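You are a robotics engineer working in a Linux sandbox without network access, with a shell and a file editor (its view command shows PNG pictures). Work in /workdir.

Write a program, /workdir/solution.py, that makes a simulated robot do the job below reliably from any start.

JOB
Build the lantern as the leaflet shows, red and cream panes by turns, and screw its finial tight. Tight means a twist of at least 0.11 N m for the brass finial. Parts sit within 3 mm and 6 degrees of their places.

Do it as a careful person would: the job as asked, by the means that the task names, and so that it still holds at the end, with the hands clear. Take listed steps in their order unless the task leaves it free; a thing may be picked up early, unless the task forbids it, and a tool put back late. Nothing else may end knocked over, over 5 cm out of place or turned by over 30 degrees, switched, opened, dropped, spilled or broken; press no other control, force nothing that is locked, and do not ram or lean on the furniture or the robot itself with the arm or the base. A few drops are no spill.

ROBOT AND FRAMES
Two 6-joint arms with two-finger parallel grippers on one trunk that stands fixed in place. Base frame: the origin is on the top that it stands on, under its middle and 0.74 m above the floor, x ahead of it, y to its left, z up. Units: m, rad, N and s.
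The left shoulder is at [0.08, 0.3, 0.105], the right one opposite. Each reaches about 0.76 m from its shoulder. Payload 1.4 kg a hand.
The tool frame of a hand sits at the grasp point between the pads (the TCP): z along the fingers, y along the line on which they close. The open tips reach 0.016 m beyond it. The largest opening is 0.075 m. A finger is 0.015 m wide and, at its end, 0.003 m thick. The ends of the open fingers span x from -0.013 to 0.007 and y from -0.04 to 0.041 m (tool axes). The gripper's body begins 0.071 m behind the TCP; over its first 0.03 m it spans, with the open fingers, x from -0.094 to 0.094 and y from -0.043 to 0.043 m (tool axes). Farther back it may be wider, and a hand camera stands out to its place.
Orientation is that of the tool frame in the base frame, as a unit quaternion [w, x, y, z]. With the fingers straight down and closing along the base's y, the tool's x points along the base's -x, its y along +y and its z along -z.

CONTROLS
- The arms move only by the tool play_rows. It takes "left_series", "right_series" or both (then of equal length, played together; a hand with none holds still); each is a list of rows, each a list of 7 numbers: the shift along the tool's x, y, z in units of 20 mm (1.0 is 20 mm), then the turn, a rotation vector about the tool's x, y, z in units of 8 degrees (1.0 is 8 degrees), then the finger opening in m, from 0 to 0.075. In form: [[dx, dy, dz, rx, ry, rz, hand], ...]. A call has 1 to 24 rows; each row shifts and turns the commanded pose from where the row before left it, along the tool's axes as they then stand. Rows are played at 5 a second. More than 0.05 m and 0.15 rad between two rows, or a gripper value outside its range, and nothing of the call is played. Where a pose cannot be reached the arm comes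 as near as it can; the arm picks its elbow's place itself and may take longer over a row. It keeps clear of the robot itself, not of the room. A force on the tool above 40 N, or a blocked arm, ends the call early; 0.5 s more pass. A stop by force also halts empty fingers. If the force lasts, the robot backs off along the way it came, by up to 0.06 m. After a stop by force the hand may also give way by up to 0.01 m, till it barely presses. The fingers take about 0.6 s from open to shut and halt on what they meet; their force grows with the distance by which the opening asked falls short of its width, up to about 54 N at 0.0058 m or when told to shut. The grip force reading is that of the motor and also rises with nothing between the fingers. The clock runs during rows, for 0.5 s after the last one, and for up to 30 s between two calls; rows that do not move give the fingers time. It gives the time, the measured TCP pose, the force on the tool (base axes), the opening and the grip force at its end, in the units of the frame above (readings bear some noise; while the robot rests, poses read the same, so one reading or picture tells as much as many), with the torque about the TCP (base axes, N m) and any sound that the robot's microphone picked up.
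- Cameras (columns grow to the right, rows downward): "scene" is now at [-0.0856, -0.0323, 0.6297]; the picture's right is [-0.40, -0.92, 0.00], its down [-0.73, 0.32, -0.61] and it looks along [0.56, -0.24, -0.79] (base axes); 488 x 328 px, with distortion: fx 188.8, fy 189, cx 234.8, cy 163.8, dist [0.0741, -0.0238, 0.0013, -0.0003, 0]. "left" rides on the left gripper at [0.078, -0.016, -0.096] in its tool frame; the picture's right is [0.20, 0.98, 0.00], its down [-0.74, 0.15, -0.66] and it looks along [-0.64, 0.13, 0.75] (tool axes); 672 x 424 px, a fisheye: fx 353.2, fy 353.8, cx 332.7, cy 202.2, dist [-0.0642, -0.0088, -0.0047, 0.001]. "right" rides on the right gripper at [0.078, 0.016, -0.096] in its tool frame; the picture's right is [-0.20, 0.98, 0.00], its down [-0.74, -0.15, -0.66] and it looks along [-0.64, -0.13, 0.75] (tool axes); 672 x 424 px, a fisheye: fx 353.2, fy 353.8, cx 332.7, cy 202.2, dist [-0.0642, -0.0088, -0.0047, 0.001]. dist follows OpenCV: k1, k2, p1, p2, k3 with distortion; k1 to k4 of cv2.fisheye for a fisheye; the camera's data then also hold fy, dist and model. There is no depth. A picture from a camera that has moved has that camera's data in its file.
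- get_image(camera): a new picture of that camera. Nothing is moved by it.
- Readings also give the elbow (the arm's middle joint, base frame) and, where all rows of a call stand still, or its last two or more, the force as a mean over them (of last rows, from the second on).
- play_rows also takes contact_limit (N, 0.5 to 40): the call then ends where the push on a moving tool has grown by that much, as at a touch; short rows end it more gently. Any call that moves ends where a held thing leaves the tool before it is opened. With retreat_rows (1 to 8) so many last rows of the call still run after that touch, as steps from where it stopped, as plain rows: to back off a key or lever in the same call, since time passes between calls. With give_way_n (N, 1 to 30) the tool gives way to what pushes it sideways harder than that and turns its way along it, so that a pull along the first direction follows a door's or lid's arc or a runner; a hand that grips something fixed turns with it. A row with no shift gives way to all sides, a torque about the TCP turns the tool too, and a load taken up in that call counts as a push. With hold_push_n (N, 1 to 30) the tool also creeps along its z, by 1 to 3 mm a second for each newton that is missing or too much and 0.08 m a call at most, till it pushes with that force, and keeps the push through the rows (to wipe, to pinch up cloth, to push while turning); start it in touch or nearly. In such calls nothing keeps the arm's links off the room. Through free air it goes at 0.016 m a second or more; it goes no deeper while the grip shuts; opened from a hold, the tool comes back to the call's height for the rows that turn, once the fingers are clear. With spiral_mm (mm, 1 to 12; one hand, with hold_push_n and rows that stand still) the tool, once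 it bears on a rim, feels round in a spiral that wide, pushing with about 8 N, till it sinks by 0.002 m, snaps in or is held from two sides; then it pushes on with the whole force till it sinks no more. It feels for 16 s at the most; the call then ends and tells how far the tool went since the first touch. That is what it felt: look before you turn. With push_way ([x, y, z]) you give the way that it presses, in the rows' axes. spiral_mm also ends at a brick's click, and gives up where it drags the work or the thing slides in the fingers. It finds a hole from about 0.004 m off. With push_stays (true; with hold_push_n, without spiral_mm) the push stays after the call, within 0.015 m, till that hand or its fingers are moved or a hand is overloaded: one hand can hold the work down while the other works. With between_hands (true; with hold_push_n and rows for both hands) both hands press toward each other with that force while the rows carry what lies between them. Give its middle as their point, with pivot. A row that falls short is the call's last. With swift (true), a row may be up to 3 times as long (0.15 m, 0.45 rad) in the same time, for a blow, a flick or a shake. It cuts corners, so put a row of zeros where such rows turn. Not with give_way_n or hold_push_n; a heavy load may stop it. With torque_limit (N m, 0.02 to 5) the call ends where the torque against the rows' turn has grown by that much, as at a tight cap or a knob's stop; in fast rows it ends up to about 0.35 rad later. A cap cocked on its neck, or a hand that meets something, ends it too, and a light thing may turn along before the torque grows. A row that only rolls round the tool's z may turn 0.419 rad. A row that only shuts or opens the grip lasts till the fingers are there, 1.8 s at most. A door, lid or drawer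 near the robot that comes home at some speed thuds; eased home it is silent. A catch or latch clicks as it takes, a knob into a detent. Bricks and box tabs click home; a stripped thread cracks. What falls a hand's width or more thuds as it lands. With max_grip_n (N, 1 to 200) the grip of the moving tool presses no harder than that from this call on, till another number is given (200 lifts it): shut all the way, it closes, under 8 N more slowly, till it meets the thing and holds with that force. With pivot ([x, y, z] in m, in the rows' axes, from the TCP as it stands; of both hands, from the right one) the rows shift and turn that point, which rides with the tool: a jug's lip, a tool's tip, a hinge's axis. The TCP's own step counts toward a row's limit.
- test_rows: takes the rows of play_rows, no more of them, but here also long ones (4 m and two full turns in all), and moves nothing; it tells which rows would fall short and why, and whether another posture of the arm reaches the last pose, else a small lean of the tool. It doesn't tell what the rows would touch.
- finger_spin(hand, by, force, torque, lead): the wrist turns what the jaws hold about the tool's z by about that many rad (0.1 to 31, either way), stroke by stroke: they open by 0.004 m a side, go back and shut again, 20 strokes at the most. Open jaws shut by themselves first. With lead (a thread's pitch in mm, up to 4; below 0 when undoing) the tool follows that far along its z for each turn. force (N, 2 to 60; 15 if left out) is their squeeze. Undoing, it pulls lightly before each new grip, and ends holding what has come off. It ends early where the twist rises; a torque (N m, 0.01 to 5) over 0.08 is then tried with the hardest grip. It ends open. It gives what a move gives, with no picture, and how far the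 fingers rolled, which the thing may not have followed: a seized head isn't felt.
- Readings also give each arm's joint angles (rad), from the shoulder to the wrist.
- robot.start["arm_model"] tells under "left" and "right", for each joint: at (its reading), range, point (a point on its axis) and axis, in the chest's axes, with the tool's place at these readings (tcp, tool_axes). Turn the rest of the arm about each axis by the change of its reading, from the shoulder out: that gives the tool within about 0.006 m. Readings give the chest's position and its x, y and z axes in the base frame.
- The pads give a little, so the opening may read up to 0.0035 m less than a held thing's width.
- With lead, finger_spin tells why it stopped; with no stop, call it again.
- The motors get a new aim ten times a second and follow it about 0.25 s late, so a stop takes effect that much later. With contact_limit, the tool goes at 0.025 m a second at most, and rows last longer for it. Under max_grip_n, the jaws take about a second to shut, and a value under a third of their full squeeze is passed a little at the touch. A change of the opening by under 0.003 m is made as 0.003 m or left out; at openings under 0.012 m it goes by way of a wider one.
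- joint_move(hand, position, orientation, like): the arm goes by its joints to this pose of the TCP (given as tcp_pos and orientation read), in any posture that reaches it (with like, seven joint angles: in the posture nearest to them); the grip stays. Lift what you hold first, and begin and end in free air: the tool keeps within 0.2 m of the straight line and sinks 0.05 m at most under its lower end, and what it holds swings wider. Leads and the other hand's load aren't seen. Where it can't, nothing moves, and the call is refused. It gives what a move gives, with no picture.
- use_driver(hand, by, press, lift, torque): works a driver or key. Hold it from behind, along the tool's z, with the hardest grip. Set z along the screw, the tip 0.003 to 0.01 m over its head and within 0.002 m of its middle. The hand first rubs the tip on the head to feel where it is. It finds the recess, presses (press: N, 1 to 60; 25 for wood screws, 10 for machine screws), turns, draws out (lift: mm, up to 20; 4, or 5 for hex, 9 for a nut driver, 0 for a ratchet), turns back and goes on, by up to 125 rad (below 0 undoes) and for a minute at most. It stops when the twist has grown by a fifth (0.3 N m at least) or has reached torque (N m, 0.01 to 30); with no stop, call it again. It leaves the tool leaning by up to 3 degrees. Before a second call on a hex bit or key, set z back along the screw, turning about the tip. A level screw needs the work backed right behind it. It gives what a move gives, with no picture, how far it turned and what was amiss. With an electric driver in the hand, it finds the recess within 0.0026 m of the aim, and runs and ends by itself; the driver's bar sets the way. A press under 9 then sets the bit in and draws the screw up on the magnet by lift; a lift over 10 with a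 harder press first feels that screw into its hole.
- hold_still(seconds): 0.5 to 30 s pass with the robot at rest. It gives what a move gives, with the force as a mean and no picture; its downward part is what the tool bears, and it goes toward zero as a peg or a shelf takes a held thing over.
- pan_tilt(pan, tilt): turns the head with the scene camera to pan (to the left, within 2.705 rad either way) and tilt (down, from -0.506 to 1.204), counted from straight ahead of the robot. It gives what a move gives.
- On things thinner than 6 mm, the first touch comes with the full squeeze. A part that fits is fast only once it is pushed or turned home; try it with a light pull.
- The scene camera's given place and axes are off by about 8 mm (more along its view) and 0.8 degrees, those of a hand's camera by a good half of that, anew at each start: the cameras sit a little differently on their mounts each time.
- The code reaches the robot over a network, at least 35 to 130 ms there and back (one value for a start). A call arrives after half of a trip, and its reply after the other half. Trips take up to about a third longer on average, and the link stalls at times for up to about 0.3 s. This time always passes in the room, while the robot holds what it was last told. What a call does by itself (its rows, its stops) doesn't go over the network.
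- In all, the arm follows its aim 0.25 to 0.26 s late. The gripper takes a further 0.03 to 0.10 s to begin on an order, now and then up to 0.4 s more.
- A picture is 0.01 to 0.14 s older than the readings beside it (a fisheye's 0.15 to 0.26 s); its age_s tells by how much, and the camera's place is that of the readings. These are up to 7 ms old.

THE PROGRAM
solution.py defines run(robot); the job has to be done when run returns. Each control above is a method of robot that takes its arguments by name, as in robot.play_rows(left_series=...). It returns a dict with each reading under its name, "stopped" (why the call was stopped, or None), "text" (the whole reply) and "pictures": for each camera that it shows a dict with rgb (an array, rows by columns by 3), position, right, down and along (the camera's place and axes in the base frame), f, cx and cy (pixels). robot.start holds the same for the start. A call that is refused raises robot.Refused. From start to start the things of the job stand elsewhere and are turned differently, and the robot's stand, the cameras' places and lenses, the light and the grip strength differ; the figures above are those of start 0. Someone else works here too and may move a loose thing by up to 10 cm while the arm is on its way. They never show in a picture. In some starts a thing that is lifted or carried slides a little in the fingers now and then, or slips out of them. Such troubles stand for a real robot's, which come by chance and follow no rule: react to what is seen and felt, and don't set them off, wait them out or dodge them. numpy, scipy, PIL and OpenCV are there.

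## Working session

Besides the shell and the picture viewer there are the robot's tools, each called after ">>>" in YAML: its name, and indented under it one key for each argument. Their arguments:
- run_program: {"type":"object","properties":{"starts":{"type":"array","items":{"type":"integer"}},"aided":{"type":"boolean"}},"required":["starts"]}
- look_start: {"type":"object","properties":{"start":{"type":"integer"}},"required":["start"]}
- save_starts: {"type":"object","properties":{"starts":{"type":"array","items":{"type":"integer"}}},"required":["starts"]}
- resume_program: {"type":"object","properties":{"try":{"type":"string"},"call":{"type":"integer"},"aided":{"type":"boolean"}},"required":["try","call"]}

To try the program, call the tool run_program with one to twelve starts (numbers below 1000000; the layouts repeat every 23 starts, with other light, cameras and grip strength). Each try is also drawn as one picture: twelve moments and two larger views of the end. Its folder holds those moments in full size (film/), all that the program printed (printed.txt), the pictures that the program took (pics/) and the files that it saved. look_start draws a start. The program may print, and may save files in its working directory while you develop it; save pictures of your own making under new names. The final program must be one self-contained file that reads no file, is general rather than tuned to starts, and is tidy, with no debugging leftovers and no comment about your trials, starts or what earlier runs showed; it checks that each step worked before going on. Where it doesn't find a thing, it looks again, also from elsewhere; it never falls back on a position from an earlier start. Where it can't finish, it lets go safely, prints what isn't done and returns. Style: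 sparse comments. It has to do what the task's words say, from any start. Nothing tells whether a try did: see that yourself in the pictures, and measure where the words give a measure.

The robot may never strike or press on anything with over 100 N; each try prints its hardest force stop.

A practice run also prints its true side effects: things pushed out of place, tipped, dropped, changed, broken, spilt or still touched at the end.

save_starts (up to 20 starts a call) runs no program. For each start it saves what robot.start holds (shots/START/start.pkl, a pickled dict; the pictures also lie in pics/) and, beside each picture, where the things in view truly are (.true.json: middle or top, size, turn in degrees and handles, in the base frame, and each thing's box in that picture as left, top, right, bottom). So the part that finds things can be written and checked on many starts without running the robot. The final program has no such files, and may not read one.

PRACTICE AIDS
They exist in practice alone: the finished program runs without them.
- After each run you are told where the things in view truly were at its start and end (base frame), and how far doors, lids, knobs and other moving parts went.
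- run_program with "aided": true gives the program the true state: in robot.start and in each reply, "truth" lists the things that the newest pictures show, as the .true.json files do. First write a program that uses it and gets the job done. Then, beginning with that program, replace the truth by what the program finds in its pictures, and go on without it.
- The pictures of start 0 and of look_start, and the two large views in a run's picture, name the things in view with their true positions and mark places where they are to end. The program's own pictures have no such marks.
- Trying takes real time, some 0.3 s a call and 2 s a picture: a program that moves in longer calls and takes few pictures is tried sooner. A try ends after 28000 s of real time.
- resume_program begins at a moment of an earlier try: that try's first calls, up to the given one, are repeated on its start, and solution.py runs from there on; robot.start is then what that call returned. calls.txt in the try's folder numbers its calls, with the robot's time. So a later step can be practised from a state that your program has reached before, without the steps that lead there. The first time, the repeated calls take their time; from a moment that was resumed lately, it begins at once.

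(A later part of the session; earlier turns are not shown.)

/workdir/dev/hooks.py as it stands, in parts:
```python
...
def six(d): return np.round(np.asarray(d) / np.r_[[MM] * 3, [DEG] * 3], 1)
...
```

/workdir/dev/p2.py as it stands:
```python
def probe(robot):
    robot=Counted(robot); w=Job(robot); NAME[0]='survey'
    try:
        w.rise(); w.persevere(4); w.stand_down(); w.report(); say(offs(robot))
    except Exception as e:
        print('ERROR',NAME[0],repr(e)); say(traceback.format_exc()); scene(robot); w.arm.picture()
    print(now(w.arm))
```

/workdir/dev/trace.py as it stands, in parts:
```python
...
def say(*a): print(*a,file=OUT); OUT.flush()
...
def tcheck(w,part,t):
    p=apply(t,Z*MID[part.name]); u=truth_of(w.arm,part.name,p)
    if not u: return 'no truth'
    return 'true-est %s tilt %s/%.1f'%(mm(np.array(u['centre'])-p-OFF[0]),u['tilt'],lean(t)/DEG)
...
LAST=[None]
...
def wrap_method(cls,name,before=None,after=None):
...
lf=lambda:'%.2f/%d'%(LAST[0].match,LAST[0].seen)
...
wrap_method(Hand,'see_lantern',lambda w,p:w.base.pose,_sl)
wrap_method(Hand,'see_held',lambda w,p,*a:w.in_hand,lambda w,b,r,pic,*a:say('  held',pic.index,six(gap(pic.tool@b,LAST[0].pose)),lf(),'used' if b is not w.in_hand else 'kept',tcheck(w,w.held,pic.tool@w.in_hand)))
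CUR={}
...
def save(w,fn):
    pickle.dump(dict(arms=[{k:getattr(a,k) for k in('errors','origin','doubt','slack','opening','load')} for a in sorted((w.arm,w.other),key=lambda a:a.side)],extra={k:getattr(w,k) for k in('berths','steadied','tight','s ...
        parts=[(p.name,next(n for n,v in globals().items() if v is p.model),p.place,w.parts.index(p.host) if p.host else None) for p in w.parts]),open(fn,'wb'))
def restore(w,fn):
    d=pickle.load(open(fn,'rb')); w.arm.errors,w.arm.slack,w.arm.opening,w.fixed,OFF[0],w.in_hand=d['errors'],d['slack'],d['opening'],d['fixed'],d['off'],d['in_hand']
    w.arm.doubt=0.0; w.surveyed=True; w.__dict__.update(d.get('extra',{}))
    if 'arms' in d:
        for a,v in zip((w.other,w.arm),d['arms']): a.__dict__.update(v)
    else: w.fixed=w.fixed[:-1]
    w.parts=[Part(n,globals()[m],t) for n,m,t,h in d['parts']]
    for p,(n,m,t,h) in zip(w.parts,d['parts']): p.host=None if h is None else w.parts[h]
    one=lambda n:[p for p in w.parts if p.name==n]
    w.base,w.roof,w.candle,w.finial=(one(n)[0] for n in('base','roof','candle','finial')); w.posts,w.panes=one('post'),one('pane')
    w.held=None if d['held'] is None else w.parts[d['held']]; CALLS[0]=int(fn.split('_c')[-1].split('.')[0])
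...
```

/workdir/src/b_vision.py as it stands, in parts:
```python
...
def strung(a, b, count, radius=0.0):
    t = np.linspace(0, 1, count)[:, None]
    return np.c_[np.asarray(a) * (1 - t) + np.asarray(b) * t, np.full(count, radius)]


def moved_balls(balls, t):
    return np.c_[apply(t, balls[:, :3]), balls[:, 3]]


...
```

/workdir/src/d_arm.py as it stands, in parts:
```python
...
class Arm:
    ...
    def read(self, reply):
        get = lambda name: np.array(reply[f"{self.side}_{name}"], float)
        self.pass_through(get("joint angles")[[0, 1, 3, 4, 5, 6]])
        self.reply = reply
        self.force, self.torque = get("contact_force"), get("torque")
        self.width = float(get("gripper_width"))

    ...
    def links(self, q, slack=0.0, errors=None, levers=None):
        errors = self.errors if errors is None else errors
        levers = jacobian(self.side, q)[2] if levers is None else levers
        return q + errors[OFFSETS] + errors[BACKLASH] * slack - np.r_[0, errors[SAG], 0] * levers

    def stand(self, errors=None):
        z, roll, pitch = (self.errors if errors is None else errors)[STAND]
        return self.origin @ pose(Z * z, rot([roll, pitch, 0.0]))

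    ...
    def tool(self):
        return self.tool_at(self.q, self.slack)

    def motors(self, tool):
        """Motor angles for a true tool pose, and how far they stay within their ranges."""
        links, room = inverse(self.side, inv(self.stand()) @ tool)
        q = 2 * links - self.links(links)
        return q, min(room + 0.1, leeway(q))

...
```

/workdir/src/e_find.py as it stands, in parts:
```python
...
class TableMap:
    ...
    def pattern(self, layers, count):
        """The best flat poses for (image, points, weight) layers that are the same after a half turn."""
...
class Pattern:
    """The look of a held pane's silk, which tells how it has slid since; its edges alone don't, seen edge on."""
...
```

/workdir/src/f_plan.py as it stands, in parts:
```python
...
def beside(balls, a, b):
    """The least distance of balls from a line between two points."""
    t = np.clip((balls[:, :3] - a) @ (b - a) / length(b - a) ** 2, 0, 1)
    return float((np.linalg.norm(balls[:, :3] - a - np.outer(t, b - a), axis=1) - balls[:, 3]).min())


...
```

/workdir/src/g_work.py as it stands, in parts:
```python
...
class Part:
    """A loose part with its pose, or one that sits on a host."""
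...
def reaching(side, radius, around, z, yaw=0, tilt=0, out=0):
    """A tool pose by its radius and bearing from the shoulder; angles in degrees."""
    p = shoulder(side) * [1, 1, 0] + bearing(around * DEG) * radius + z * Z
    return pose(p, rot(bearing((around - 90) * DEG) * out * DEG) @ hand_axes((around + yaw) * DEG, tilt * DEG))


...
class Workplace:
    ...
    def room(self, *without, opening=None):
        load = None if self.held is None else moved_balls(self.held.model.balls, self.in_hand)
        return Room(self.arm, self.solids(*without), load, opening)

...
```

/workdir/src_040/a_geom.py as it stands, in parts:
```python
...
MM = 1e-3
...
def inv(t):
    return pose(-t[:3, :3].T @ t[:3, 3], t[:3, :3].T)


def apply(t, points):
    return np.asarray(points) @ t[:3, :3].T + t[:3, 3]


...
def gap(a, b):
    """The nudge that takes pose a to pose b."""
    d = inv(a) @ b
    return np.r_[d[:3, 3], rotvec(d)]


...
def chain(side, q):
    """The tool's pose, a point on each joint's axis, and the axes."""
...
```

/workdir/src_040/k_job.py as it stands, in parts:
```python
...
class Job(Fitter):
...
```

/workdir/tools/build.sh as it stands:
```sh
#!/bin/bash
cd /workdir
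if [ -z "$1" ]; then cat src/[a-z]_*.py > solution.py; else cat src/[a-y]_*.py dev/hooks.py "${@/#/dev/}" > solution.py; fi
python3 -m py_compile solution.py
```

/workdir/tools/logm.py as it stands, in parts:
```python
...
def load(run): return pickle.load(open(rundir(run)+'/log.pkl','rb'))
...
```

```bash
cd /workdir && cat src/j_finial.py src/k_job.py src/z_run.py; cat tools/core.py tools/brief.py tools/fits.py
```

```text
# ---------------------------------------------------------------- the finial

EAVE = BASE_R * np.cos(30 * DEG)
UNKNOWN_ARM = np.r_[[18 * MM] * 3, [4 * DEG] * 3]
PINCHES = [spin(side) @ pose((EAVE + 0.008, 0, 0.015), hand_axes(np.pi, 90 * DEG)) @ spin(roll)
           for side in range(30, 360, 60) for roll in (-90, 90)]
WAY_TO_PINCH = ((0.11, 0.02), (0.08, 0.02), (0.03, 0.0))
TURNING = hold(0.02, 44, 0.005)
THREAD, TIGHT = 0.0065, 0.21


def backed(tool, back, aside=0.0):
    return tool @ pose((aside, 0, -back))


class Fitter(Builder):
    def __init__(self, robot):
        super().__init__(robot)
        self.steadied = self.tight = False
        self.pinches_tried = itertools.count()

    @contextlib.contextmanager
    def left_hand(self):
        self.arm, self.other = self.other, self.arm
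        try:
            yield self.arm
        finally:
            self.arm, self.other = self.other, self.arm

    def steady_roof(self):
        """The frame sways, so the left hand holds the roof by its eave while the finial is turned."""
        self.open_to(OPEN)
        self.travel(reaching("right", 0.25, bearing_from("right", self.base.pose[:3, 3]) / DEG - 55, 0.2, 0, 15))
        with self.left_hand() as arm:
            pinch = self.choose_pinch()
            self.learn_left_arm(pinch)
            self.open_to(0.024)
            arm.sync()
            for back in (0.02, 0.0, -0.003):
                arm.slide(backed(pinch, back), step=0.004, pace=0.15, rest=0)
                arm.settle(backed(pinch, back))
                arm.play([], rest=2)
                f = fit(arm.picture(), self.lantern(), self.base.pose, NEARBY, WIDE)
                arm.origin = self.base.pose @ inv(f.pose) @ arm.origin
                if back > 0:
                    continue
                self.steadied = 0.002 < arm.grip(0, max_grip_n=50, rest=6) < 0.008
                if self.steadied:
                    return
                arm.grip(0.024)
        raise Trouble("the left hand gets no hold of the roof")

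    def choose_pinch(self):
        """The hold on the eave that leaves the left hand the most room; another one after each failure."""
        room = Room(self.arm, self.solids(*self.built()), None, OPEN)

        def space(pinch):
            solved = [self.arm.motors(backed(pinch, *step)) for step in ((0, 0), *WAY_TO_PINCH)]
            return min(min(0.2 * spare, room.clearance(q)) for q, spare in solved)

        pinches = sorted((self.roof.pose @ g for g in PINCHES), key=space, reverse=True)
        pinches = [t for t in pinches if space(t) > 0.008]
        if not pinches:
            raise Trouble("the left hand can't get at the roof")
        return pinches[next(self.pinches_tried) % len(pinches)]

    def learn_left_arm(self, pinch):
        """Learns the left arm's errors from how the lantern looks on the way to it."""
        arm = self.arm
        arm.grip(OPEN)
        pics, seen = [arm.picture(18)], []
        for back, aside in WAY_TO_PINCH:
            self.travel(backed(pinch, back, aside))
            pic = arm.picture(10)
            f = hunt(pic, self.lantern(), self.base.pose, pic.pose, UNKNOWN_ARM / (3 if seen else 1))
            if f.seen < 120 or f.match < 0.36:
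                raise Lost(self.base)
            pics, seen = pics + [pic], seen + [(pic, f)]
            place, = calibrate(arm, [seen], camera_on_hand("left", pics))
            arm.origin = level(self.base.pose) @ inv(place) @ arm.origin

    def withdraw_left(self):
        with self.left_hand() as arm:
            if self.steadied:
                arm.relax()
                arm.grip(0.009, rest=6)
                arm.grip(0.022, rest=2)
                self.steadied = False
            if arm.tool[2, 2] > -0.5:
                arm.slide(backed(arm.tool, 0.05), step=0.005, pace=0.2, rest=0)
                self.travel(reaching("left", 0.24, 10, 0.225, 0, 19))

    def see_finial(self):
        """How far the finial stands above the hub."""
        pic = self.arm.picture()
        self.see_roof(pic)
        f = fit(pic, FINIAL, self.finial.pose, np.r_[0.5 * MM, 0.5 * MM, 2 * MM, [0.3 * DEG] * 3], WIDE)
        if f.match > 0.35:
            self.finial.leave(pose(Z * max(HUB_TOP, (inv(self.roof.pose) @ f.pose)[2, 3])), self.roof)
        return self.finial.place[2, 3] - HUB_TOP

    def round_finial(self, yaw):
        p = apply(self.base.pose, Z * (ROOF_Z + 0.001 + self.finial.place[2, 3]))
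        return flat(p[0], p[1], bearing_from("right", p) + yaw * DEG, p[2]) @ TURNING

    def swing_to(self, yaw, **options):
        now = wrap(heading(self.arm.tool[:3, 2]) - heading(self.round_finial(0)[:3, 2])) / DEG
        yaws = np.linspace(now, yaw, 2 + int(abs(yaw - now) / 4.5))[1:]
        return self.arm.follow([self.arm.motors(self.round_finial(y))[0] for y in yaws], rest=0, **options)

    def stroke(self, start, end, pace):
        """Turns the finial by one swing of the wrist; true where the twist stops it."""
        arm = self.arm
        self.swing_to(start)
        arm.steer(ORIGIN, self.round_finial(start)[:3, 3], [MM, 1.5 * MM, 1.5 * MM])
        held = abs(arm.grip(0, max_grip_n=28, rest=5) - 2 * FINIAL_R) < 0.004
        stopped = held and not self.swing_to(end, pace=pace, torque_limit=TIGHT) and "torque" in (arm.reply["stopped"] or "")
        arm.relax()
        arm.grip(0.042, rest=3)
        if not held:
            raise Lost(self.finial)
        return stopped

    def screw_finial(self):
        self.open_to(0.042)
        self.travel(self.round_finial(30))
        stops = 0
        for n in range(48):
            if stops or n % 4 == 0:
                self.arm.sync()
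                left = self.see_finial()
            if stops and left > 0.001:
                self.stroke(-40, 52, 0.5)
                stops = 0
            stops = stops + 1 if self.stroke(54, -42, 1.0 if left > 0.0018 else 0.5) else 0
            if stops == 2:
                self.tight = True
                return self.lift_hand()
        raise Trouble("the finial doesn't come tight")

    def fit_finial(self):
        seat = pose(Z * (HUB_TOP + THREAD))
        if not self.steadied:
            self.steady_roof()
        if self.finial.host is None:
            if self.held is None:
                self.fetch(self.finial, self.roof.pose @ seat)
            self.put(seat, self.roof)
        self.screw_finial()


# ---------------------------------------------------------------- the whole job

class Job(Fitter):
    def __init__(self, robot):
        super().__init__(robot)
        self.mishaps = (Trouble, robot.Refused)
        self.surveyed = False

    def regain(self):
        """After a mishap, lifts the hand and looks where the loose parts are now."""
        self.arm.sync()
        with contextlib.suppress(Lost):
            self.check_grip()
        self.lift_hand()
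        if not self.steadied:
            self.withdraw_left()
        if not self.surveyed:
            return
        if self.held is None:
            self.open_to(OPEN)
        table = TableMap(self.look_round())
        self.check_grip()
        loose = [p for p in (self.base, self.roof, self.candle, self.finial) if p.host is None]
        for part in loose + [p for p in self.parts if p.astray and p not in loose]:
            if part is not self.held:
                self.locate(part, table, [(part.place, part.host)])

    def work(self):
        """Takes the job up wherever it stands."""
        if not self.surveyed:
            self.survey()
            self.surveyed = True
        self.build_frame()
        self.fit_finial()

    def persevere(self, tries=14):
        for attempt in range(tries):
            try:
                if attempt:
                    self.regain()
                return self.work()
            except self.mishaps as mishap:
                print(f"Setback: {mishap}.")

    def stand_down(self):
        """Puts down what is still held, and takes both hands away."""
        with contextlib.suppress(*self.mishaps):
            self.check_grip()
            if self.held is not None:
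                self.put_back()
        with contextlib.suppress(*self.mishaps):
            if self.held is not None:
                self.arm.lower(ORIGIN, 0.02)
                self.let_go(self.arm.tool @ self.in_hand)
        with contextlib.suppress(*self.mishaps):
            self.withdraw_left()
        with contextlib.suppress(*self.mishaps):
            if self.surveyed:
                self.travel(reaching("right", 0.22, bearing_from("right", self.base.pose[:3, 3]) / DEG - 60, 0.22, 0, 19))

    def report(self):
        loose = collections.Counter(p.name for p in self.parts if p.host in (None, self.rack) and p is not self.base)
        if self.tight:
            print("The lantern is built and its finial is tight.")
        elif self.surveyed:
            print("Not done:", *(f"{count} x {name} not fitted," for name, count in loose.items()), "finial not tight.")
        else:
            print("Not done: the parts were not all found, so nothing is built.")


def run(robot):
    job = Job(robot)
    job.rise()
    job.persevere()
    job.stand_down()
    job.report()
import sys,glob,pickle
sys.path.insert(0,'/workdir/tools')
for _f in sorted(glob.glob('/workdir/src/[a-y]_*.py')): exec(compile(open(_f).read(),_f,'exec'))
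from logm import load,bright,rundir
from mont import mont
np.set_printoptions(precision=4,suppress=True,linewidth=190)
def draw(pic,items,scale=2,crop=True,text='',pad=12):
    im=cv2.resize(bright(pic.rgb[...,::-1]),None,fx=scale,fy=scale,interpolation=cv2.INTER_CUBIC); allu=[]
    cs,_=cv2.findContours(cv2.resize(pic.blind,None,fx=scale,fy=scale,interpolation=cv2.INTER_NEAREST),cv2.RETR_LIST,cv2.CHAIN_APPROX_NONE); cv2.drawContours(im,cs,-1,(255,100,0),1)
    for it in items:
        if isinstance(it,Fit): u=pic.project(apply(it.pose,it.marks[:,:3])); h=it.hits
        else:
            mk=outline(pic,it[0],it[1]); u=pic.project(apply(it[1],mk[:,:3])); h=np.full(len(u),2)
        allu.append(u)
        for q,k in zip(u,h):
            x,y=np.rint((q+0.5)*scale-0.5).astype(int); cv2.circle(im,(int(x),int(y)),1 if scale>1.5 else 0,[(255,0,255),(0,255,0),(255,255,0)][int(k)],-1)
    if crop and len(allu) and len(np.vstack(allu)):
        u=np.vstack(allu); a=np.maximum((u.min(0)-pad)*scale,0).astype(int); b=((u.max(0)+pad)*scale).astype(int); im=im[a[1]:b[1],a[0]:b[0]]
    im=np.ascontiguousarray(im[::-1,::-1] if pic.fisheye else im)
    cv2.putText(im,text,(3,12),0,0.42,(0,255,255),1); return im
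def tr(d,name): return [t for t in d['truth'] if t['name']==name]
class _R: pass
def offline_arm(side='right'):
    r=_R(); r.start={side+'_joint angles':[0,.4,0,1.3,1.3,1.5,0],side+'_contact_force':[0]*3,side+'_torque':[0]*3,side+'_gripper_width':.075}
    return Arm(r,side)
def picof(a,d,margin=5,own=False):
    if own: a.errors=d['errors']; a.origin=d.get('origin',np.eye(4))
    pic=Picture(d); pic.q,pic.slack,pic.width=d['q'],d.get('slack',0),d['g']; pic.d=d; a.place(pic,margin); return pic
import sys,re,glob
# one line per step: taps, notable events
for d in sys.argv[1:]:
  for f in sorted(glob.glob('/workdir/runs/%s*/trace.txt'%d)):
    print('==',f.split('/')[-2]); out=[]; cur=None
    for l in open(f):
        l=l.rstrip()
        if l.startswith('TAKE'):
            cur=[l.split()[1][:4],0,0,l.split()[-1]]; out.append(cur)
        elif cur and l.startswith('  lower') and ' False' in l and not cur[2]: cur[1]+=1
        elif cur and l.startswith('  lower') and ' True' in l: cur[2]=1
        elif cur and 'steer failed' in l: cur.append('S')
        elif l.startswith('   [') and 'torque grew' not in l or l.startswith('!'): out.append([l[:170]])
        elif l.startswith('base ['): out.append(['\n'+l])
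    print(' '.join(('%s%d%s'%(o[0],o[1],''.join(o[4:])) if len(o)>1 else '\n'+o[0]+'\n') for o in out).replace('\n\n','\n'))
import sys; sys.path.insert(0,'/workdir/tools')
from core import *
# fits.py run out cols scale idx[:x0,y0,x1,y1]...   draws logged fits
L=load(sys.argv[1]); a=offline_arm(); ims=[]; sc=float(sys.argv[4])
for arg in sys.argv[5:]:
    i,*b=arg.split(':'); d=L[int(i)]
    if d['cam']=='scene': im=cv2.resize(bright(d['rgb'][...,::-1]),None,fx=sc,fy=sc,interpolation=cv2.INTER_CUBIC)
    else:
        p=picof(offline_arm(d["cam"]),d,4,own=True); fs=[]; last={}
        for f in d.get('fits',[]): last[(f['model'],)+tuple((f['guess'][:2,3]/.02).round())]=f
        for f in last.values(): fs.append(Fit(f['pose'],0,0,f['match'],f['seen'],f['marks'].astype(float),f['hits']))
        im=draw(p,fs,sc,False)
    if b: x0,y0,x1,y1=(int(int(v)*sc) for v in b[0].split(',')); im=np.ascontiguousarray(im[y0:y1,x0:x1])
    cv2.putText(im,f"{i} {d['name']} "+' '.join('%s %.2f/%d'%(f['model'],f['match'],f['seen']) for f in d.get('fits',[])[-2:]),(3,13),0,.45,(0,255,255),1); ims.append(im)
mont(ims,sys.argv[2],int(sys.argv[3]),1)
```

```bash
cd /workdir && python3 - <<'E'
import re
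s=open('dev/trace.py').read()
s=s.replace("""wrap_method(Hand,'see_held',lambda w,p,*a:w.in_hand,lambda w,b,r,pic,*a:say('  held',pic.index,six(gap(pic.tool@b,LAST[0].pose)),lf(),'used' if b is not w.in_hand else 'kept',tcheck(w,w.held,pic.tool@w.in_hand)))""",
"""wrap_method(Hand,'see_held',lambda w,p,*a:w.in_hand,lambda w,b,r,pic,*a:say('  held',pic.index,'slid %.1f'%(r/MM),six(gap(np.eye(4),w.in_hand@inv(b))),'patt %.2f %.2f'%PATT[0] if w.pattern else lf(),'used' if b is not w.in_hand else 'kept',tcheck(w,w.held,pic.tool@w.in_hand)))
PATT=[(0,0)]
def _lk(p,b,r,pic,tones,poses,shown):
    if len(poses)==2: PATT[0]=tuple(r)
wrap_method(Pattern,'likeness',None,_lk)
wrap_method(Pattern,'follow',lambda *a:PATT.__setitem__(0,(0,0)))
wrap_method(Hand,'see_rack',lambda w,p:w.rack.pose,lambda w,b,r,pic:say('  rack',pic.index,six(gap(b,LAST[0].pose)),lf()))""")
s=s.replace("""extra={k:getattr(w,k) for k in('berths','steadied','tight','surveyed')}""","""extra={k:getattr(w,k) for k in('steadied','tight','surveyed')},racks=(w.rack.place,w.post_rack.place),pattern=w.pattern.__dict__ if w.pattern else None""")
s=s.replace("""p.place,w.parts.index(p.host) if p.host else None) for p in w.parts]""","""p.place,'rack' if p.host is w.rack else w.parts.index(p.host) if p.host else None) for p in w.parts],astray=[p.astray for p in w.parts]""")
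s=s.replace("""    for p,(n,m,t,h) in zip(w.parts,d['parts']): p.host=None if h is None else w.parts[h]
""","""    for p,(n,m,t,h),a in zip(w.parts,d['parts'],d['astray']): p.host=None if h is None else w.rack if h=='rack' else w.parts[h]; p.astray=a
    w.rack.place,w.post_rack.place=d['racks']
    if d['pattern']: w.pattern=Pattern.__new__(Pattern); w.pattern.__dict__.update(d['pattern'])
""")
open('dev/trace.py','w').write(s)
open('tools/st.py','w').write('''from core import *
class FakeRobot:
    Refused=KeyError
    start={s+k:v for s in('left','right') for k,v in {'_joint angles':[0,.4,0,1.3,1.3,1.5,0],'_contact_force':[0]*3,'_torque':[0]*3,'_gripper_width':.075}.items()}
def state(fn):
    d=pickle.load(open(fn,'rb')); w=Job(FakeRobot()); w.__dict__.update(d.get('extra',{}))
    w.fixed,w.in_hand=d['fixed'],d['in_hand']
    w.other.q=w.other.motors(reaching('left',.24,40,.225,0,19))[0]
    for a,v in zip((w.other,w.arm),d['arms']): a.__dict__.update(v)
    w.parts=[Part(n,globals()[m],t) for n,m,t,h in d['parts']]
    for p,(n,m,t,h) in zip(w.parts,d['parts']): p.host=None if h is None else w.rack if h=='rack' else w.parts[h]
    if 'racks' in d: w.rack.place,w.post_rack.place=d['racks']
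    one=lambda n:[p for p in w.parts if p.name==n]
    w.base,w.roof,w.candle,w.finial=(one(n)[0] for n in('base','roof','candle','finial')); w.posts,w.panes=one('post'),one('pane')
    w.held=None if d['held'] is None else w.parts[d['held']]; return w
def why(room,q):
    t,p,_=chain(room.arm.side,room.arm.links(q)); hand=moved_balls(room.balls,room.stand@t); p=apply(room.stand,p)
    b=np.vstack([hand,strung(p[1],p[2],8,.034)[2:],strung(p[2],p[3],8,.036),strung(p[3],p[4],3,.04)])
    d=np.maximum.reduceat(room.planes[:,:3]@b[:,:3].T-room.planes[:,3:],room.firsts)-b[:,3]; i,j=np.unravel_index(d.argmin(),d.shape)
    return 'solid %d ball %d/%d %s at %s d %.4f own %.4f'%(i,j,len(hand),room.balls[j] if j<len(hand) else '',b[j],d.min(),min(beside(hand,p[1],p[2]),beside(hand,p[0]*[1,1,0],p[0]+.02*Z))-.046)
''')
E
tools/build.sh trace.py fin.py p2.py && echo ok
```

```text
ok
```

>>> run_program:
  starts: [2,17]
  aided: true

```text
start 2: the program ran to its end; ended at 2144 s after 1601 calls; force stops 0; side effects: none; picture: runs/041_start2/film.png
truly, at the start (base frame, m): lantern base middle [0.409, -0.203, 0.016], turned 83.0 degrees; electric candle middle [0.261, -0.203, 0.033], turned -155.0 degrees; lantern post middle [0.207, 0.069, 0.075], turned -90.0 degrees; red silk pane middle [0.227, -0.382, 0.069], turned -90.0 degrees; lantern post middle [0.207, 0.023, 0.075], turned -90.0 degrees; cream silk pane middle [0.362, -0.382, 0.069], turned -90.0 degrees; lantern post middle [0.207, -0.023, 0.075], turned -90.0 degrees; red silk pane middle [0.272, -0.382, 0.069], turned -90.0 degrees; lantern post middle [0.253, 0.069, 0.075], turned -90.0 degrees; cream silk pane middle [0.407, -0.382, 0.069], turned -90.0 degrees; lantern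 post middle [0.253, 0.023, 0.075], turned -90.0 degrees; red silk pane middle [0.317, -0.382, 0.069], turned -90.0 degrees; lantern post middle [0.253, -0.023, 0.075], turned -90.0 degrees; cream silk pane middle [0.452, -0.382, 0.069], turned -90.0 degrees; lantern roof middle [0.399, 0.027, 0.034], turned -99.0 degrees; brass finial middle [0.412, -0.493, 0.012], turned -87.0 degrees
truly, at the end (base frame, m): lantern base middle [0.301, -0.217, 0.016], turned 78.0 degrees; electric candle middle [0.301, -0.217, 0.051], turned 179.0 degrees; lantern post middle [0.286, -0.288, 0.092], turned -177.0 degrees; red silk pane middle [0.344, -0.172, 0.084], turned -42.0 degrees; lantern post middle [0.355, -0.265, 0.092], turned -144.0 degrees; cream silk pane middle [0.362, -0.231, 0.084], turned 78.0 degrees; red silk pane middle [0.32, -0.277, 0.084], turned 18.0 degrees; lantern post middle [0.233, -0.24, 0.092], turned -134.0 degrees; cream silk pane middle [0.281, -0.158, 0.084], turned 18.0 degrees; lantern post middle [0.248, -0.169, 0.092], turned -116.0 degrees; red silk pane middle [0.24, -0.205, 0.084], turned 78.0 degrees; lantern post middle [0.325, -0.145, 0.092], turned -113.0 degrees; cream silk pane middle [0.259, -0.263, 0.084], turned -42.0 degrees; lantern roof middle [0.301, -0.218, 0.187], turned -102.0 degrees; brass finial middle [0.301, -0.218, 0.232], turned -142.0 degrees; model leg middle [0.271, 0.348, 0.033], turned -90.0 degrees
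The lantern is built and its finial is tight.
t2144 c1601

start 17: the program ran to its end; ended at 1230 s after 879 calls; force stops 1, the hardest at 46 N; side effects: none; picture: runs/041_start17/film.png
truly, at the start (base frame, m): lantern base middle [0.249, -0.163, 0.016], turned 31.0 degrees; electric candle middle [0.462, -0.433, 0.033], turned 30.0 degrees; lantern post middle [0.207, 0.119, 0.075], turned -90.0 degrees; red silk pane middle [0.227, -0.332, 0.069], turned -90.0 degrees; lantern post middle [0.207, 0.073, 0.075], turned -90.0 degrees; cream silk pane middle [0.362, -0.332, 0.069], turned -90.0 degrees; lantern post middle [0.207, 0.027, 0.075], turned -90.0 degrees; red silk pane middle [0.276, -0.332, 0.069], turned -90.0 degrees; lantern post middle [0.253, 0.119, 0.075], turned -90.0 degrees; cream silk pane middle [0.407, -0.332, 0.069], turned -90.0 degrees; lantern post middle [0.253, 0.073, 0.075], turned -90.0 degrees; red silk pane middle [0.32, -0.332, 0.069], turned -90.0 degrees; lantern post middle [0.253, 0.027, 0.075], turned -90.0 degrees; cream silk pane middle [0.452, -0.332, 0.069], turned -90.0 degrees; lantern roof middle [0.398, 0.068, 0.034], turned -92.0 degrees; brass finial middle [0.337, -0.423, 0.012], turned 57.0 degrees
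truly, at the end (base frame, m): lantern base middle [0.289, -0.118, 0.016], turned 48.0 degrees; electric candle middle [0.288, -0.118, 0.051], turned -177.0 degrees; lantern post middle [0.311, -0.187, 0.092], turned -93.0 degrees; red silk pane middle [0.303, -0.054, 0.084], turned -12.0 degrees; lantern post middle [0.349, -0.134, 0.093], turned -120.0 degrees; cream silk pane middle [0.344, -0.1, 0.084], turned 108.0 degrees; lantern post middle [0.337, -0.065, 0.092], turned -99.0 degrees; red silk pane middle [0.335, -0.161, 0.084], turned 48.0 degrees; lantern post middle [0.23, -0.172, 0.093], turned -54.0 degrees; cream silk pane middle [0.242, -0.077, 0.084], turned 48.0 degrees; lantern post middle [0.218, -0.103, 0.092], turned -83.0 degrees; red silk pane middle [0.233, -0.137, 0.084], turned 108.0 degrees; lantern post middle [0.297, -0.087, 0.036], turned -139.0 degrees; cream silk pane middle [0.263, -0.212, 0.024], turned -14.0 degrees; lantern roof middle [0.398, 0.068, 0.034], turned -92.0 degrees; brass finial middle [0.337, -0.423, 0.012], turned 57.0 degrees
Setback: the base is not where it was.
Setback: the base is not where it was.
Setback: the base is not where it was.
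Setback: the base is not where it was.
Not done: 1 x roof not fitted, 1 x finial not fitted, 1 x pane not fitted, finial not tight.
t1230 c879
```

```bash
cd /workdir; python3 tools/brief.py 041 | cut -c1-220; grep -n "" runs/041_start17/trace.txt | tail -75 | cut -c1-200
```

```text
== 041_start17
cand0 base0 post0 post0 post0 post0 post0 post2 pane7 pane1 pane0 pane0 pane0SSS 
   [put pane 860.1] stops so far: 1, the hardest at 46 N stopped in row 5 (right hand): the force on the tool passed its limit at 46 N (the readings are from after the st
 
   [put pane 860.9] stops so far: 1, the hardest at 46 N
 
   [put pane 862.0] stops so far: 1, the hardest at 46 N
 
   [put pane 867.5] stops so far: 1, the hardest at 46 N
 
   [put pane 872.8] stops so far: 1, the hardest at 46 N
 
   [put pane 878.2] stops so far: 1, the hardest at 46 N
 
   [put pane 883.5] stops so far: 1, the hardest at 46 N
 
   [put pane 887.1] stops so far: 1, the hardest at 46 N
 
   [put pane 888.5] stops so far: 1, the hardest at 46 N
 
   [put pane 890.2] stops so far: 1, the hardest at 46 N
 
   [put pane 891.5] stops so far: 1, the hardest at 46 N
 
   [put pane 892.3] stops so far: 1, the hardest at 46 N
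 
   [put pane 893.1] stops so far: 1, the hardest at 46 N
 
   [put pane 893.8] stops so far: 1, the hardest at 46 N
 
   [put pane 894.6] stops so far: 1, the hardest at 46 N
 
   [put pane 895.3] stops so far: 1, the hardest at 46 N
 
   [put pane 896.1] stops so far: 1, the hardest at 46 N
 
   [put pane 896.9] stops so far: 1, the hardest at 46 N
 
   [put pane 897.6] stops so far: 1, the hardest at 46 N
 
   [put pane 898.4] stops so far: 1, the hardest at 46 N
 
   [put pane 899.1] stops so far: 1, the hardest at 46 N
 
   [put pane 899.9] stops so far: 1, the hardest at 46 N
 
   [put pane 900.6] stops so far: 1, the hardest at 46 N
 
   [put pane 901.4] stops so far: 1, the hardest at 46 N
 
   [put pane 902.1] stops so far: 1, the hardest at 46 N
 
   [put pane 903.1] stops so far: 1, the hardest at 46 N
 
   [put pane 904.8] stops so far: 1, the hardest at 46 N
 
   [put pane 907.2] stops so far: 1, the hardest at 46 N
 
! Lost('the base is not where it was') t907 c688 < work:2292 build_frame:2103 fill:2065 install:2059 put:1987 tap:1960 look:1914 see_host:1821 see_lantern:1809
 
   [regain 908.0] stops so far: 1, the hardest at 46 N
 
   [regain 910.1] stops so far: 1, the hardest at 46 N
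 
   [regain 918.7] stops so far: 1, the hardest at 46 N
 
   [regain 920.5] stops so far: 1, the hardest at 46 N
 
   [regain 922.8] stops so far: 1, the hardest at 46 N
 
   [regain 925.1] stops so far: 1, the hardest at 46 N
 
   [regain 929.8] stops so far: 1, the hardest at 46 N
 
   [regain 933.3] stops so far: 1, the hardest at 46 N
 
   [regain 940.7] stops so far: 1, the hardest at 46 N
 
   [regain 946.2] stops so far: 1, the hardest at 46 N
 
   [regain 948.5] stops so far: 1, the hardest at 46 N
 
   [regain 950.7] stops so far: 1, the hardest at 46 N
 
   [regain 953.4] stops so far: 1, the hardest at 46 N
 
   [regain 958.5] stops so far: 1, the hardest at 46 N
 
   [put pane 977.4] stops so far: 1, the hardest at 46 N
 
   [put pane 979.7] stops so far: 1, the hardest at 46 N
 
   [put pane 981.4] stops so far: 1, the hardest at 46 N
 
   [put pane 982.8] stops so far: 1, the hardest at 46 N
 
   [put pane 983.6] stops so far: 1, the hardest at 46 N
 
   [put pane 984.5] stops so far: 1, the hardest at 46 N
 
   [put pane 985.5] stops so far: 1, the hardest at 46 N
 
   [put pane 986.2] stops so far: 1, the hardest at 46 N
 
   [put pane 987.0] stops so far: 1, the hardest at 46 N
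 
   [put pane 987.7] stops so far: 1, the hardest at 46 N
 
   [put pane 988.5] stops so far: 1, the hardest at 46 N
 
   [put pane 989.3] stops so far: 1, the hardest at 46 N
 
   [put pane 990.0] stops so far: 1, the hardest at 46 N
 
   [put pane 990.8] stops so far: 1, the hardest at 46 N
 
   [put pane 991.5] stops so far: 1, the hardest at 46 N
 
   [put pane 993.9] stops so far: 1, the hardest at 46 N
 
   [put pane 994.7] stops so far: 1, the hardest at 46 N
 
   [put pane 995.4] stops so far: 1, the hardest at 46 N
 
   [put pane 1001.0] stops so far: 1, the hardest at 46 N
 
   [put pane 1004.7] stops so far: 1, the hardest at 46 N
 
   [put pane 1005.9] stops so far: 1, the hardest at 46 N
 
   [put pane 1008.1] stops so far: 1, the hardest at 46 N
 pane1S 
   [take pane 1014.0] stops so far: 1, the hardest at 46 N
 
   [take pane 1014.8] stops so far: 1, the hardest at 46 N
 
   [take pane 1017.1] stops so far: 1, the hardest at 46 N
 
   [take pane 1018.0] stops so far: 1, the hardest at 46 N
 
   [take pane 1020.3] stops so far: 1, the hardest at 46 N
 
   [take pane 1023.0] stops so far: 1, the hardest at 46 N
 
   [put pane 1029.2] stops so far: 1, the hardest at 46 N
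 
   [put pane 1030.9] stops so far: 1, the hardest at 46 N
 
   [put pane 1033.3] stops so far: 1, the hardest at 46 N
 
   [put pane 1034.2] stops so far: 1, the hardest at 46 N
 
   [put pane 1034.9] stops so far: 1, the hardest at 46 N
 
   [put pane 1035.7] stops so far: 1, the hardest at 46 N
 
   [put pane 1036.4] stops so far: 1, the hardest at 46 N
 
   [put pane 1037.2] stops so far: 1, the hardest at 46 N
 
   [put pane 1038.1] stops so far: 1, the hardest at 46 N
 
   [put pane 1039.2] stops so far: 1, the hardest at 46 N
 
   [put pane 1041.6] stops so far: 1, the hardest at 46 N
 
! Lost('the base is not where it was') t1042 c761 < work:2292 build_frame:2103 fill:2065 install:2059 put:1987 tap:1960 look:1914 see_host:1821 see_lantern:1809
 
   [regain 1042.4] stops so far: 1, the hardest at 46 N
 
   [regain 1044.5] stops so far: 1, the hardest at 46 N
 
   [regain 1047.2] stops so far: 1, the hardest at 46 N
 
   [regain 1049.5] stops so far: 1, the hardest at 46 N
 
   [regain 1051.8] stops so far: 1, the hardest at 46 N
 
   [regain 1055.2] stops so far: 1, the hardest at 46 N
 
   [regain 1057.5] stops so far: 1, the hardest at 46 N
 
   [regain 1063.0] stops so far: 1, the hardest at 46 N
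 
   [regain 1065.2] stops so far: 1, the hardest at 46 N
 
   [regain 1067.5] stops so far: 1, the hardest at 46 N
 
   [regain 1070.1] stops so far: 1, the hardest at 46 N
 
   [regain 1072.4] stops so far: 1, the hardest at 46 N
 
   [regain 1074.8] stops so far: 1, the hardest at 46 N
 
   [put pane 1083.0] stops so far: 1, the hardest at 46 N
 
   [put pane 1085.3] stops so far: 1, the hardest at 46 N
 
   [put pane 1087.1] stops so far: 1, the hardest at 46 N
 
   [put pane 1089.5] stops so far: 1, the hardest at 46 N
 
   [put pane 1090.2] stops so far: 1, the hardest at 46 N
 
   [put pane 1091.0] stops so far: 1, the hardest at 46 N
 
   [put pane 1091.9] stops so far: 1, the hardest at 46 N
 
   [put pane 1093.1] stops so far: 1, the hardest at 46 N
 
   [put pane 1095.4] stops so far: 1, the hardest at 46 N
 
! Lost('the base is not where it was') t1095 c797 < work:2292 build_frame:2103 fill:2065 install:2059 put:1987 tap:1960 look:1914 see_host:1821 see_lantern:1809
 
   [regain 1096.2] stops so far: 1, the hardest at 46 N
 
   [regain 1098.4] stops so far: 1, the hardest at 46 N
 
   [regain 1101.7] stops so far: 1, the hardest at 46 N
 
   [regain 1104.0] stops so far: 1, the hardest at 46 N
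 
   [regain 1106.3] stops so far: 1, the hardest at 46 N
 
   [regain 1118.6] stops so far: 1, the hardest at 46 N
 
   [regain 1122.0] stops so far: 1, the hardest at 46 N
 
   [regain 1126.9] stops so far: 1, the hardest at 46 N
 
   [regain 1133.5] stops so far: 1, the hardest at 46 N
 
   [regain 1139.0] stops so far: 1, the hardest at 46 N
 
   [regain 1141.2] stops so far: 1, the hardest at 46 N
 
   [regain 1143.5] stops so far: 1, the hardest at 46 N
 
   [regain 1146.1] stops so far: 1, the hardest at 46 N
 
   [regain 1148.4] stops so far: 1, the hardest at 46 N
 
   [regain 1150.8] stops so far: 1, the hardest at 46 N
 
   [put pane 1170.8] stops so far: 1, the hardest at 46 N
 
   [put pane 1173.1] stops so far: 1, the hardest at 46 N
 
   [put pane 1174.7] stops so far: 1, the hardest at 46 N
 
   [put pane 1177.1] stops so far: 1, the hardest at 46 N
 
   [put pane 1177.8] stops so far: 1, the hardest at 46 N
 
   [put pane 1178.6] stops so far: 1, the hardest at 46 N
 
   [put pane 1179.3] stops so far: 1, the hardest at 46 N
 
   [put pane 1180.1] stops so far: 1, the hardest at 46 N
 
   [put pane 1180.9] stops so far: 1, the hardest at 46 N
 
   [put pane 1181.6] stops so far: 1, the hardest at 46 N
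 
   [put pane 1182.4] stops so far: 1, the hardest at 46 N
 
   [put pane 1183.1] stops so far: 1, the hardest at 46 N
 
   [put pane 1183.9] stops so far: 1, the hardest at 46 N
 
   [put pane 1184.8] stops so far: 1, the hardest at 46 N
 
   [put pane 1185.7] stops so far: 1, the hardest at 46 N
 
   [put pane 1186.7] stops so far: 1, the hardest at 46 N
 
   [put pane 1187.4] stops so far: 1, the hardest at 46 N
 
   [put pane 1188.2] stops so far: 1, the hardest at 46 N
 
   [put pane 1189.2] stops so far: 1, the hardest at 46 N
 
   [put pane 1190.9] stops so far: 1, the hardest at 46 N
 
   [put pane 1196.0] stops so far: 1, the hardest at 46 N
 
! Lost('the base is not where it was') t1196 c848 < work:2292 build_frame:2103 fill:2065 install:2059 put:1987 tap:1960 look:1914 see_host:1821 see_lantern:1809
 
   [put pane 1196.8] stops so far: 1, the hardest at 46 N
 
   [put pane 1197.6] stops so far: 1, the hardest at 46 N
 
   [put pane 1198.3] stops so far: 1, the hardest at 46 N
 
   [put pane 1199.1] stops so far: 1, the hardest at 46 N
 
   [put pane 1199.9] stops so far: 1, the hardest at 46 N
 
   [put pane 1200.7] stops so far: 1, the hardest at 46 N
 
   [put pane 1201.4] stops so far: 1, the hardest at 46 N
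 
   [put pane 1202.2] stops so far: 1, the hardest at 46 N
 
   [put pane 1202.9] stops so far: 1, the hardest at 46 N
 
   [put pane 1203.7] stops so far: 1, the hardest at 46 N
 
   [put pane 1204.5] stops so far: 1, the hardest at 46 N
 
   [put pane 1205.2] stops so far: 1, the hardest at 46 N
 
   [put pane 1206.0] stops so far: 1, the hardest at 46 N
 
   [put pane 1206.7] stops so far: 1, the hardest at 46 N
 
   [put pane 1207.5] stops so far: 1, the hardest at 46 N
 
   [put pane 1208.3] stops so far: 1, the hardest at 46 N
 
   [put pane 1209.0] stops so far: 1, the hardest at 46 N
 
   [put pane 1209.9] stops so far: 1, the hardest at 46 N
 
   [put pane 1210.6] stops so far: 1, the hardest at 46 N
 
   [put pane 1211.4] stops so far: 1, the hardest at 46 N
 
   [put pane 1212.2] stops so far: 1, the hardest at 46 N
 
   [put pane 1212.9] stops so far: 1, the hardest at 46 N
 
   [put pane 1213.7] stops so far: 1, the hardest at 46 N
 
   [put pane 1214.5] stops so far: 1, the hardest at 46 N
 
   [put pane 1215.2] stops so far: 1, the hardest at 46 N
 
   [put pane 1220.8] stops so far: 1, the hardest at 46 N
 
   [put pane 1224.5] stops so far: 1, the hardest at 46 N
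 
   [put pane 1225.7] stops so far: 1, the hardest at 46 N
 
   [put pane 1227.8] stops so far: 1, the hardest at 46 N
 
   [put pane 1230.0] stops so far: 1, the hardest at 46 N
 
base [0.289, -0.118] 48.0 | po4 [0 0 0] 1 | pa0 [3 0 0] 4 | po5 [-10  -3   1] 9 | pa5 [-4  0  0] 4 | po0 [0 0 0] 0 | pa4 [ 1 -1  0] 1 | po3 [ 8 -8  1] 9 | pa1 [0 1 0] 0 | po2 [1 0 0] 0 | pa2 [-3  1  0] 4 | po0 [-44  15 -

== 041_start2
cand0 base0 post0 post0 post0 post0 post0 post0 pane1S pane0 pane0 pane0S pane20SSSSSSSSSSSSSSSSSSSSSSSSSSS pane1 pane0S 
! slants 123 [-0.25  0.    0.25  0.25  0.25  1.25] true [0, 0, 0, 0, 0, 1]
 roof0 fini0 fini1 
base [0.301, -0.217] 78.0 | po3 [1 0 0] 0 | pa5 [ 0 -2  0] 0 | po4 [0 0 0] 0 | pa4 [ 0 -1  0] 0 | pa3 [1 0 0] 0 | po2 [0 1 0] 0 | pa0 [0 1 0] 0 | po1 [0 0 0] 0 | pa1 [0 1 0] 0 | po0 [ 3 -9  0] 8 | pa2 [0 0 0] 0 | roof [ 

342:   [regain 1133.5] stops so far: 1, the hardest at 46 N
343:   [regain 1139.0] stops so far: 1, the hardest at 46 N
344:   [regain 1141.2] stops so far: 1, the hardest at 46 N
345:   [regain 1143.5] stops so far: 1, the hardest at 46 N
346:   [regain 1146.1] stops so far: 1, the hardest at 46 N
347:   [regain 1148.4] stops so far: 1, the hardest at 46 N
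348:   [regain 1150.8] stops so far: 1, the hardest at 46 N
349:  locate base  [-1.6  3.4 -3.3  0.5  1.   0.9] None true-est [ 2.9 -1.9  3.3] tilt 0/0.4
350:  locate roof  [ 0.1  2.3 -1.2  0.2  0.3 -0.3] None true-est [3.5 0.2 1.2] tilt 0/0.2
351:  locate finial  [-0.7 -1.1 -3.1  0.1  0.  -0. ] None true-est [-0.3  1.5  2.4] tilt 90/90.4
352: PUT t1151 c824
353:   [put pane 1170.8] stops so far: 1, the hardest at 46 N
354:  lantern 145 [ 0.5 -5.4  0.6 -0.6 -0.4 -0.7] 0.36/389 true-est [-0.9 -3.3  1.4]
355:  held 145 slid 9.2 [ 3.7  0.5  5.  -0.1  2.1  0.8] patt 0.75 0.91 used true-est [  8.1  -4.5 -12.9] tilt 2/2.2
356:   [put pane 1173.1] stops so far: 1, the hardest at 46 N
357:  lantern 146 [ 0.3  2.2 -0.5 -0.   0.1  0.5] 0.40/385 true-est [ 0.1 -5.3  2. ]
358:  held 146 slid 0.0 [-0.  0. -0.  0.  0.  0.] patt 0.90 0.91 kept true-est [  7.1  -4.2 -12.5] tilt 1/0.5
359:   [put pane 1174.7] stops so far: 1, the hardest at 46 N
360:   [put pane 1177.1] stops so far: 1, the hardest at 46 N
361:   [put pane 1177.8] stops so far: 1, the hardest at 46 N
362:   [put pane 1178.6] stops so far: 1, the hardest at 46 N
363:   [put pane 1179.3] stops so far: 1, the hardest at 46 N
364:   [put pane 1180.1] stops so far: 1, the hardest at 46 N
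365:   [put pane 1180.9] stops so far: 1, the hardest at 46 N
366:   [put pane 1181.6] stops so far: 1, the hardest at 46 N
367:   [put pane 1182.4] stops so far: 1, the hardest at 46 N
368:   [put pane 1183.1] stops so far: 1, the hardest at 46 N
369:   [put pane 1183.9] stops so far: 1, the hardest at 46 N
370:   [put pane 1184.8] stops so far: 1, the hardest at 46 N
371:   [put pane 1185.7] stops so far: 1, the hardest at 46 N
372:   [put pane 1186.7] stops so far: 1, the hardest at 46 N
373:   [put pane 1187.4] stops so far: 1, the hardest at 46 N
374:   [put pane 1188.2] stops so far: 1, the hardest at 46 N
375:  steer failed [-21.1  -7.1  -7.2] [ 43. -25. 118.  67. 112.  43.] t1188 c844
376:   [put pane 1189.2] stops so far: 1, the hardest at 46 N
377:  lantern 147 [-3.6  3.   0.5  0.3 -0.2 -0.7] 0.12/267 true-est [13.1 15.7  2. ]
378:   [put pane 1190.9] stops so far: 1, the hardest at 46 N
379:   [put pane 1196.0] stops so far: 1, the hardest at 46 N
380:  DONE the base is not where it was true-est [15.9  5.9 11.8] tilt 18/0.4
381:! Lost('the base is not where it was') t1196 c848 < work:2292 build_frame:2103 fill:2065 install:2059 put:1987 tap:1960 look:1914 see_host:1821 see_lantern:1809
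382:* stand_down t1196 c848
383: PUT t1196 c848
384:  DONE the pane lies awry in the fingers no truth
385:   [put pane 1196.8] stops so far: 1, the hardest at 46 N
386:   [put pane 1197.6] stops so far: 1, the hardest at 46 N
387:   [put pane 1198.3] stops so far: 1, the hardest at 46 N
388:   [put pane 1199.1] stops so far: 1, the hardest at 46 N
389:   [put pane 1199.9] stops so far: 1, the hardest at 46 N
390:   [put pane 1200.7] stops so far: 1, the hardest at 46 N
391:   [put pane 1201.4] stops so far: 1, the hardest at 46 N
392:   [put pane 1202.2] stops so far: 1, the hardest at 46 N
393:   [put pane 1202.9] stops so far: 1, the hardest at 46 N
394:   [put pane 1203.7] stops so far: 1, the hardest at 46 N
395:   [put pane 1204.5] stops so far: 1, the hardest at 46 N
396:   [put pane 1205.2] stops so far: 1, the hardest at 46 N
397:   [put pane 1206.0] stops so far: 1, the hardest at 46 N
398:   [put pane 1206.7] stops so far: 1, the hardest at 46 N
399:   [put pane 1207.5] stops so far: 1, the hardest at 46 N
400:   [put pane 1208.3] stops so far: 1, the hardest at 46 N
401:   [put pane 1209.0] stops so far: 1, the hardest at 46 N
402:   [put pane 1209.9] stops so far: 1, the hardest at 46 N
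403:   [put pane 1210.6] stops so far: 1, the hardest at 46 N
404:   [put pane 1211.4] stops so far: 1, the hardest at 46 N
405:   [put pane 1212.2] stops so far: 1, the hardest at 46 N
406:   [put pane 1212.9] stops so far: 1, the hardest at 46 N
407:   [put pane 1213.7] stops so far: 1, the hardest at 46 N
408:   [put pane 1214.5] stops so far: 1, the hardest at 46 N
409:  lower [ 13.2 243.5 150.4] -> [ 18.4 239.9 128.3] False F 2.7 t1214 c872
410:   [put pane 1215.2] stops so far: 1, the hardest at 46 N
411:   [put pane 1220.8] stops so far: 1, the hardest at 46 N
412:   [put pane 1224.5] stops so far: 1, the hardest at 46 N
413:   [put pane 1225.7] stops so far: 1, the hardest at 46 N
414:   [put pane 1227.8] stops so far: 1, the hardest at 46 N
415:   [put pane 1230.0] stops so far: 1, the hardest at 46 N
416:base [0.289, -0.118] 48.0 | po4 [0 0 0] 1 | pa0 [3 0 0] 4 | po5 [-10  -3   1] 9 | pa5 [-4  0  0] 4 | po0 [0 0 0] 0 | pa4 [ 1 -1  0] 1 | po3 [ 8 -8  1] 9 | pa1 [0 1 0] 0 | po2 [1 0 0] 0 | pa2 [-3  
```

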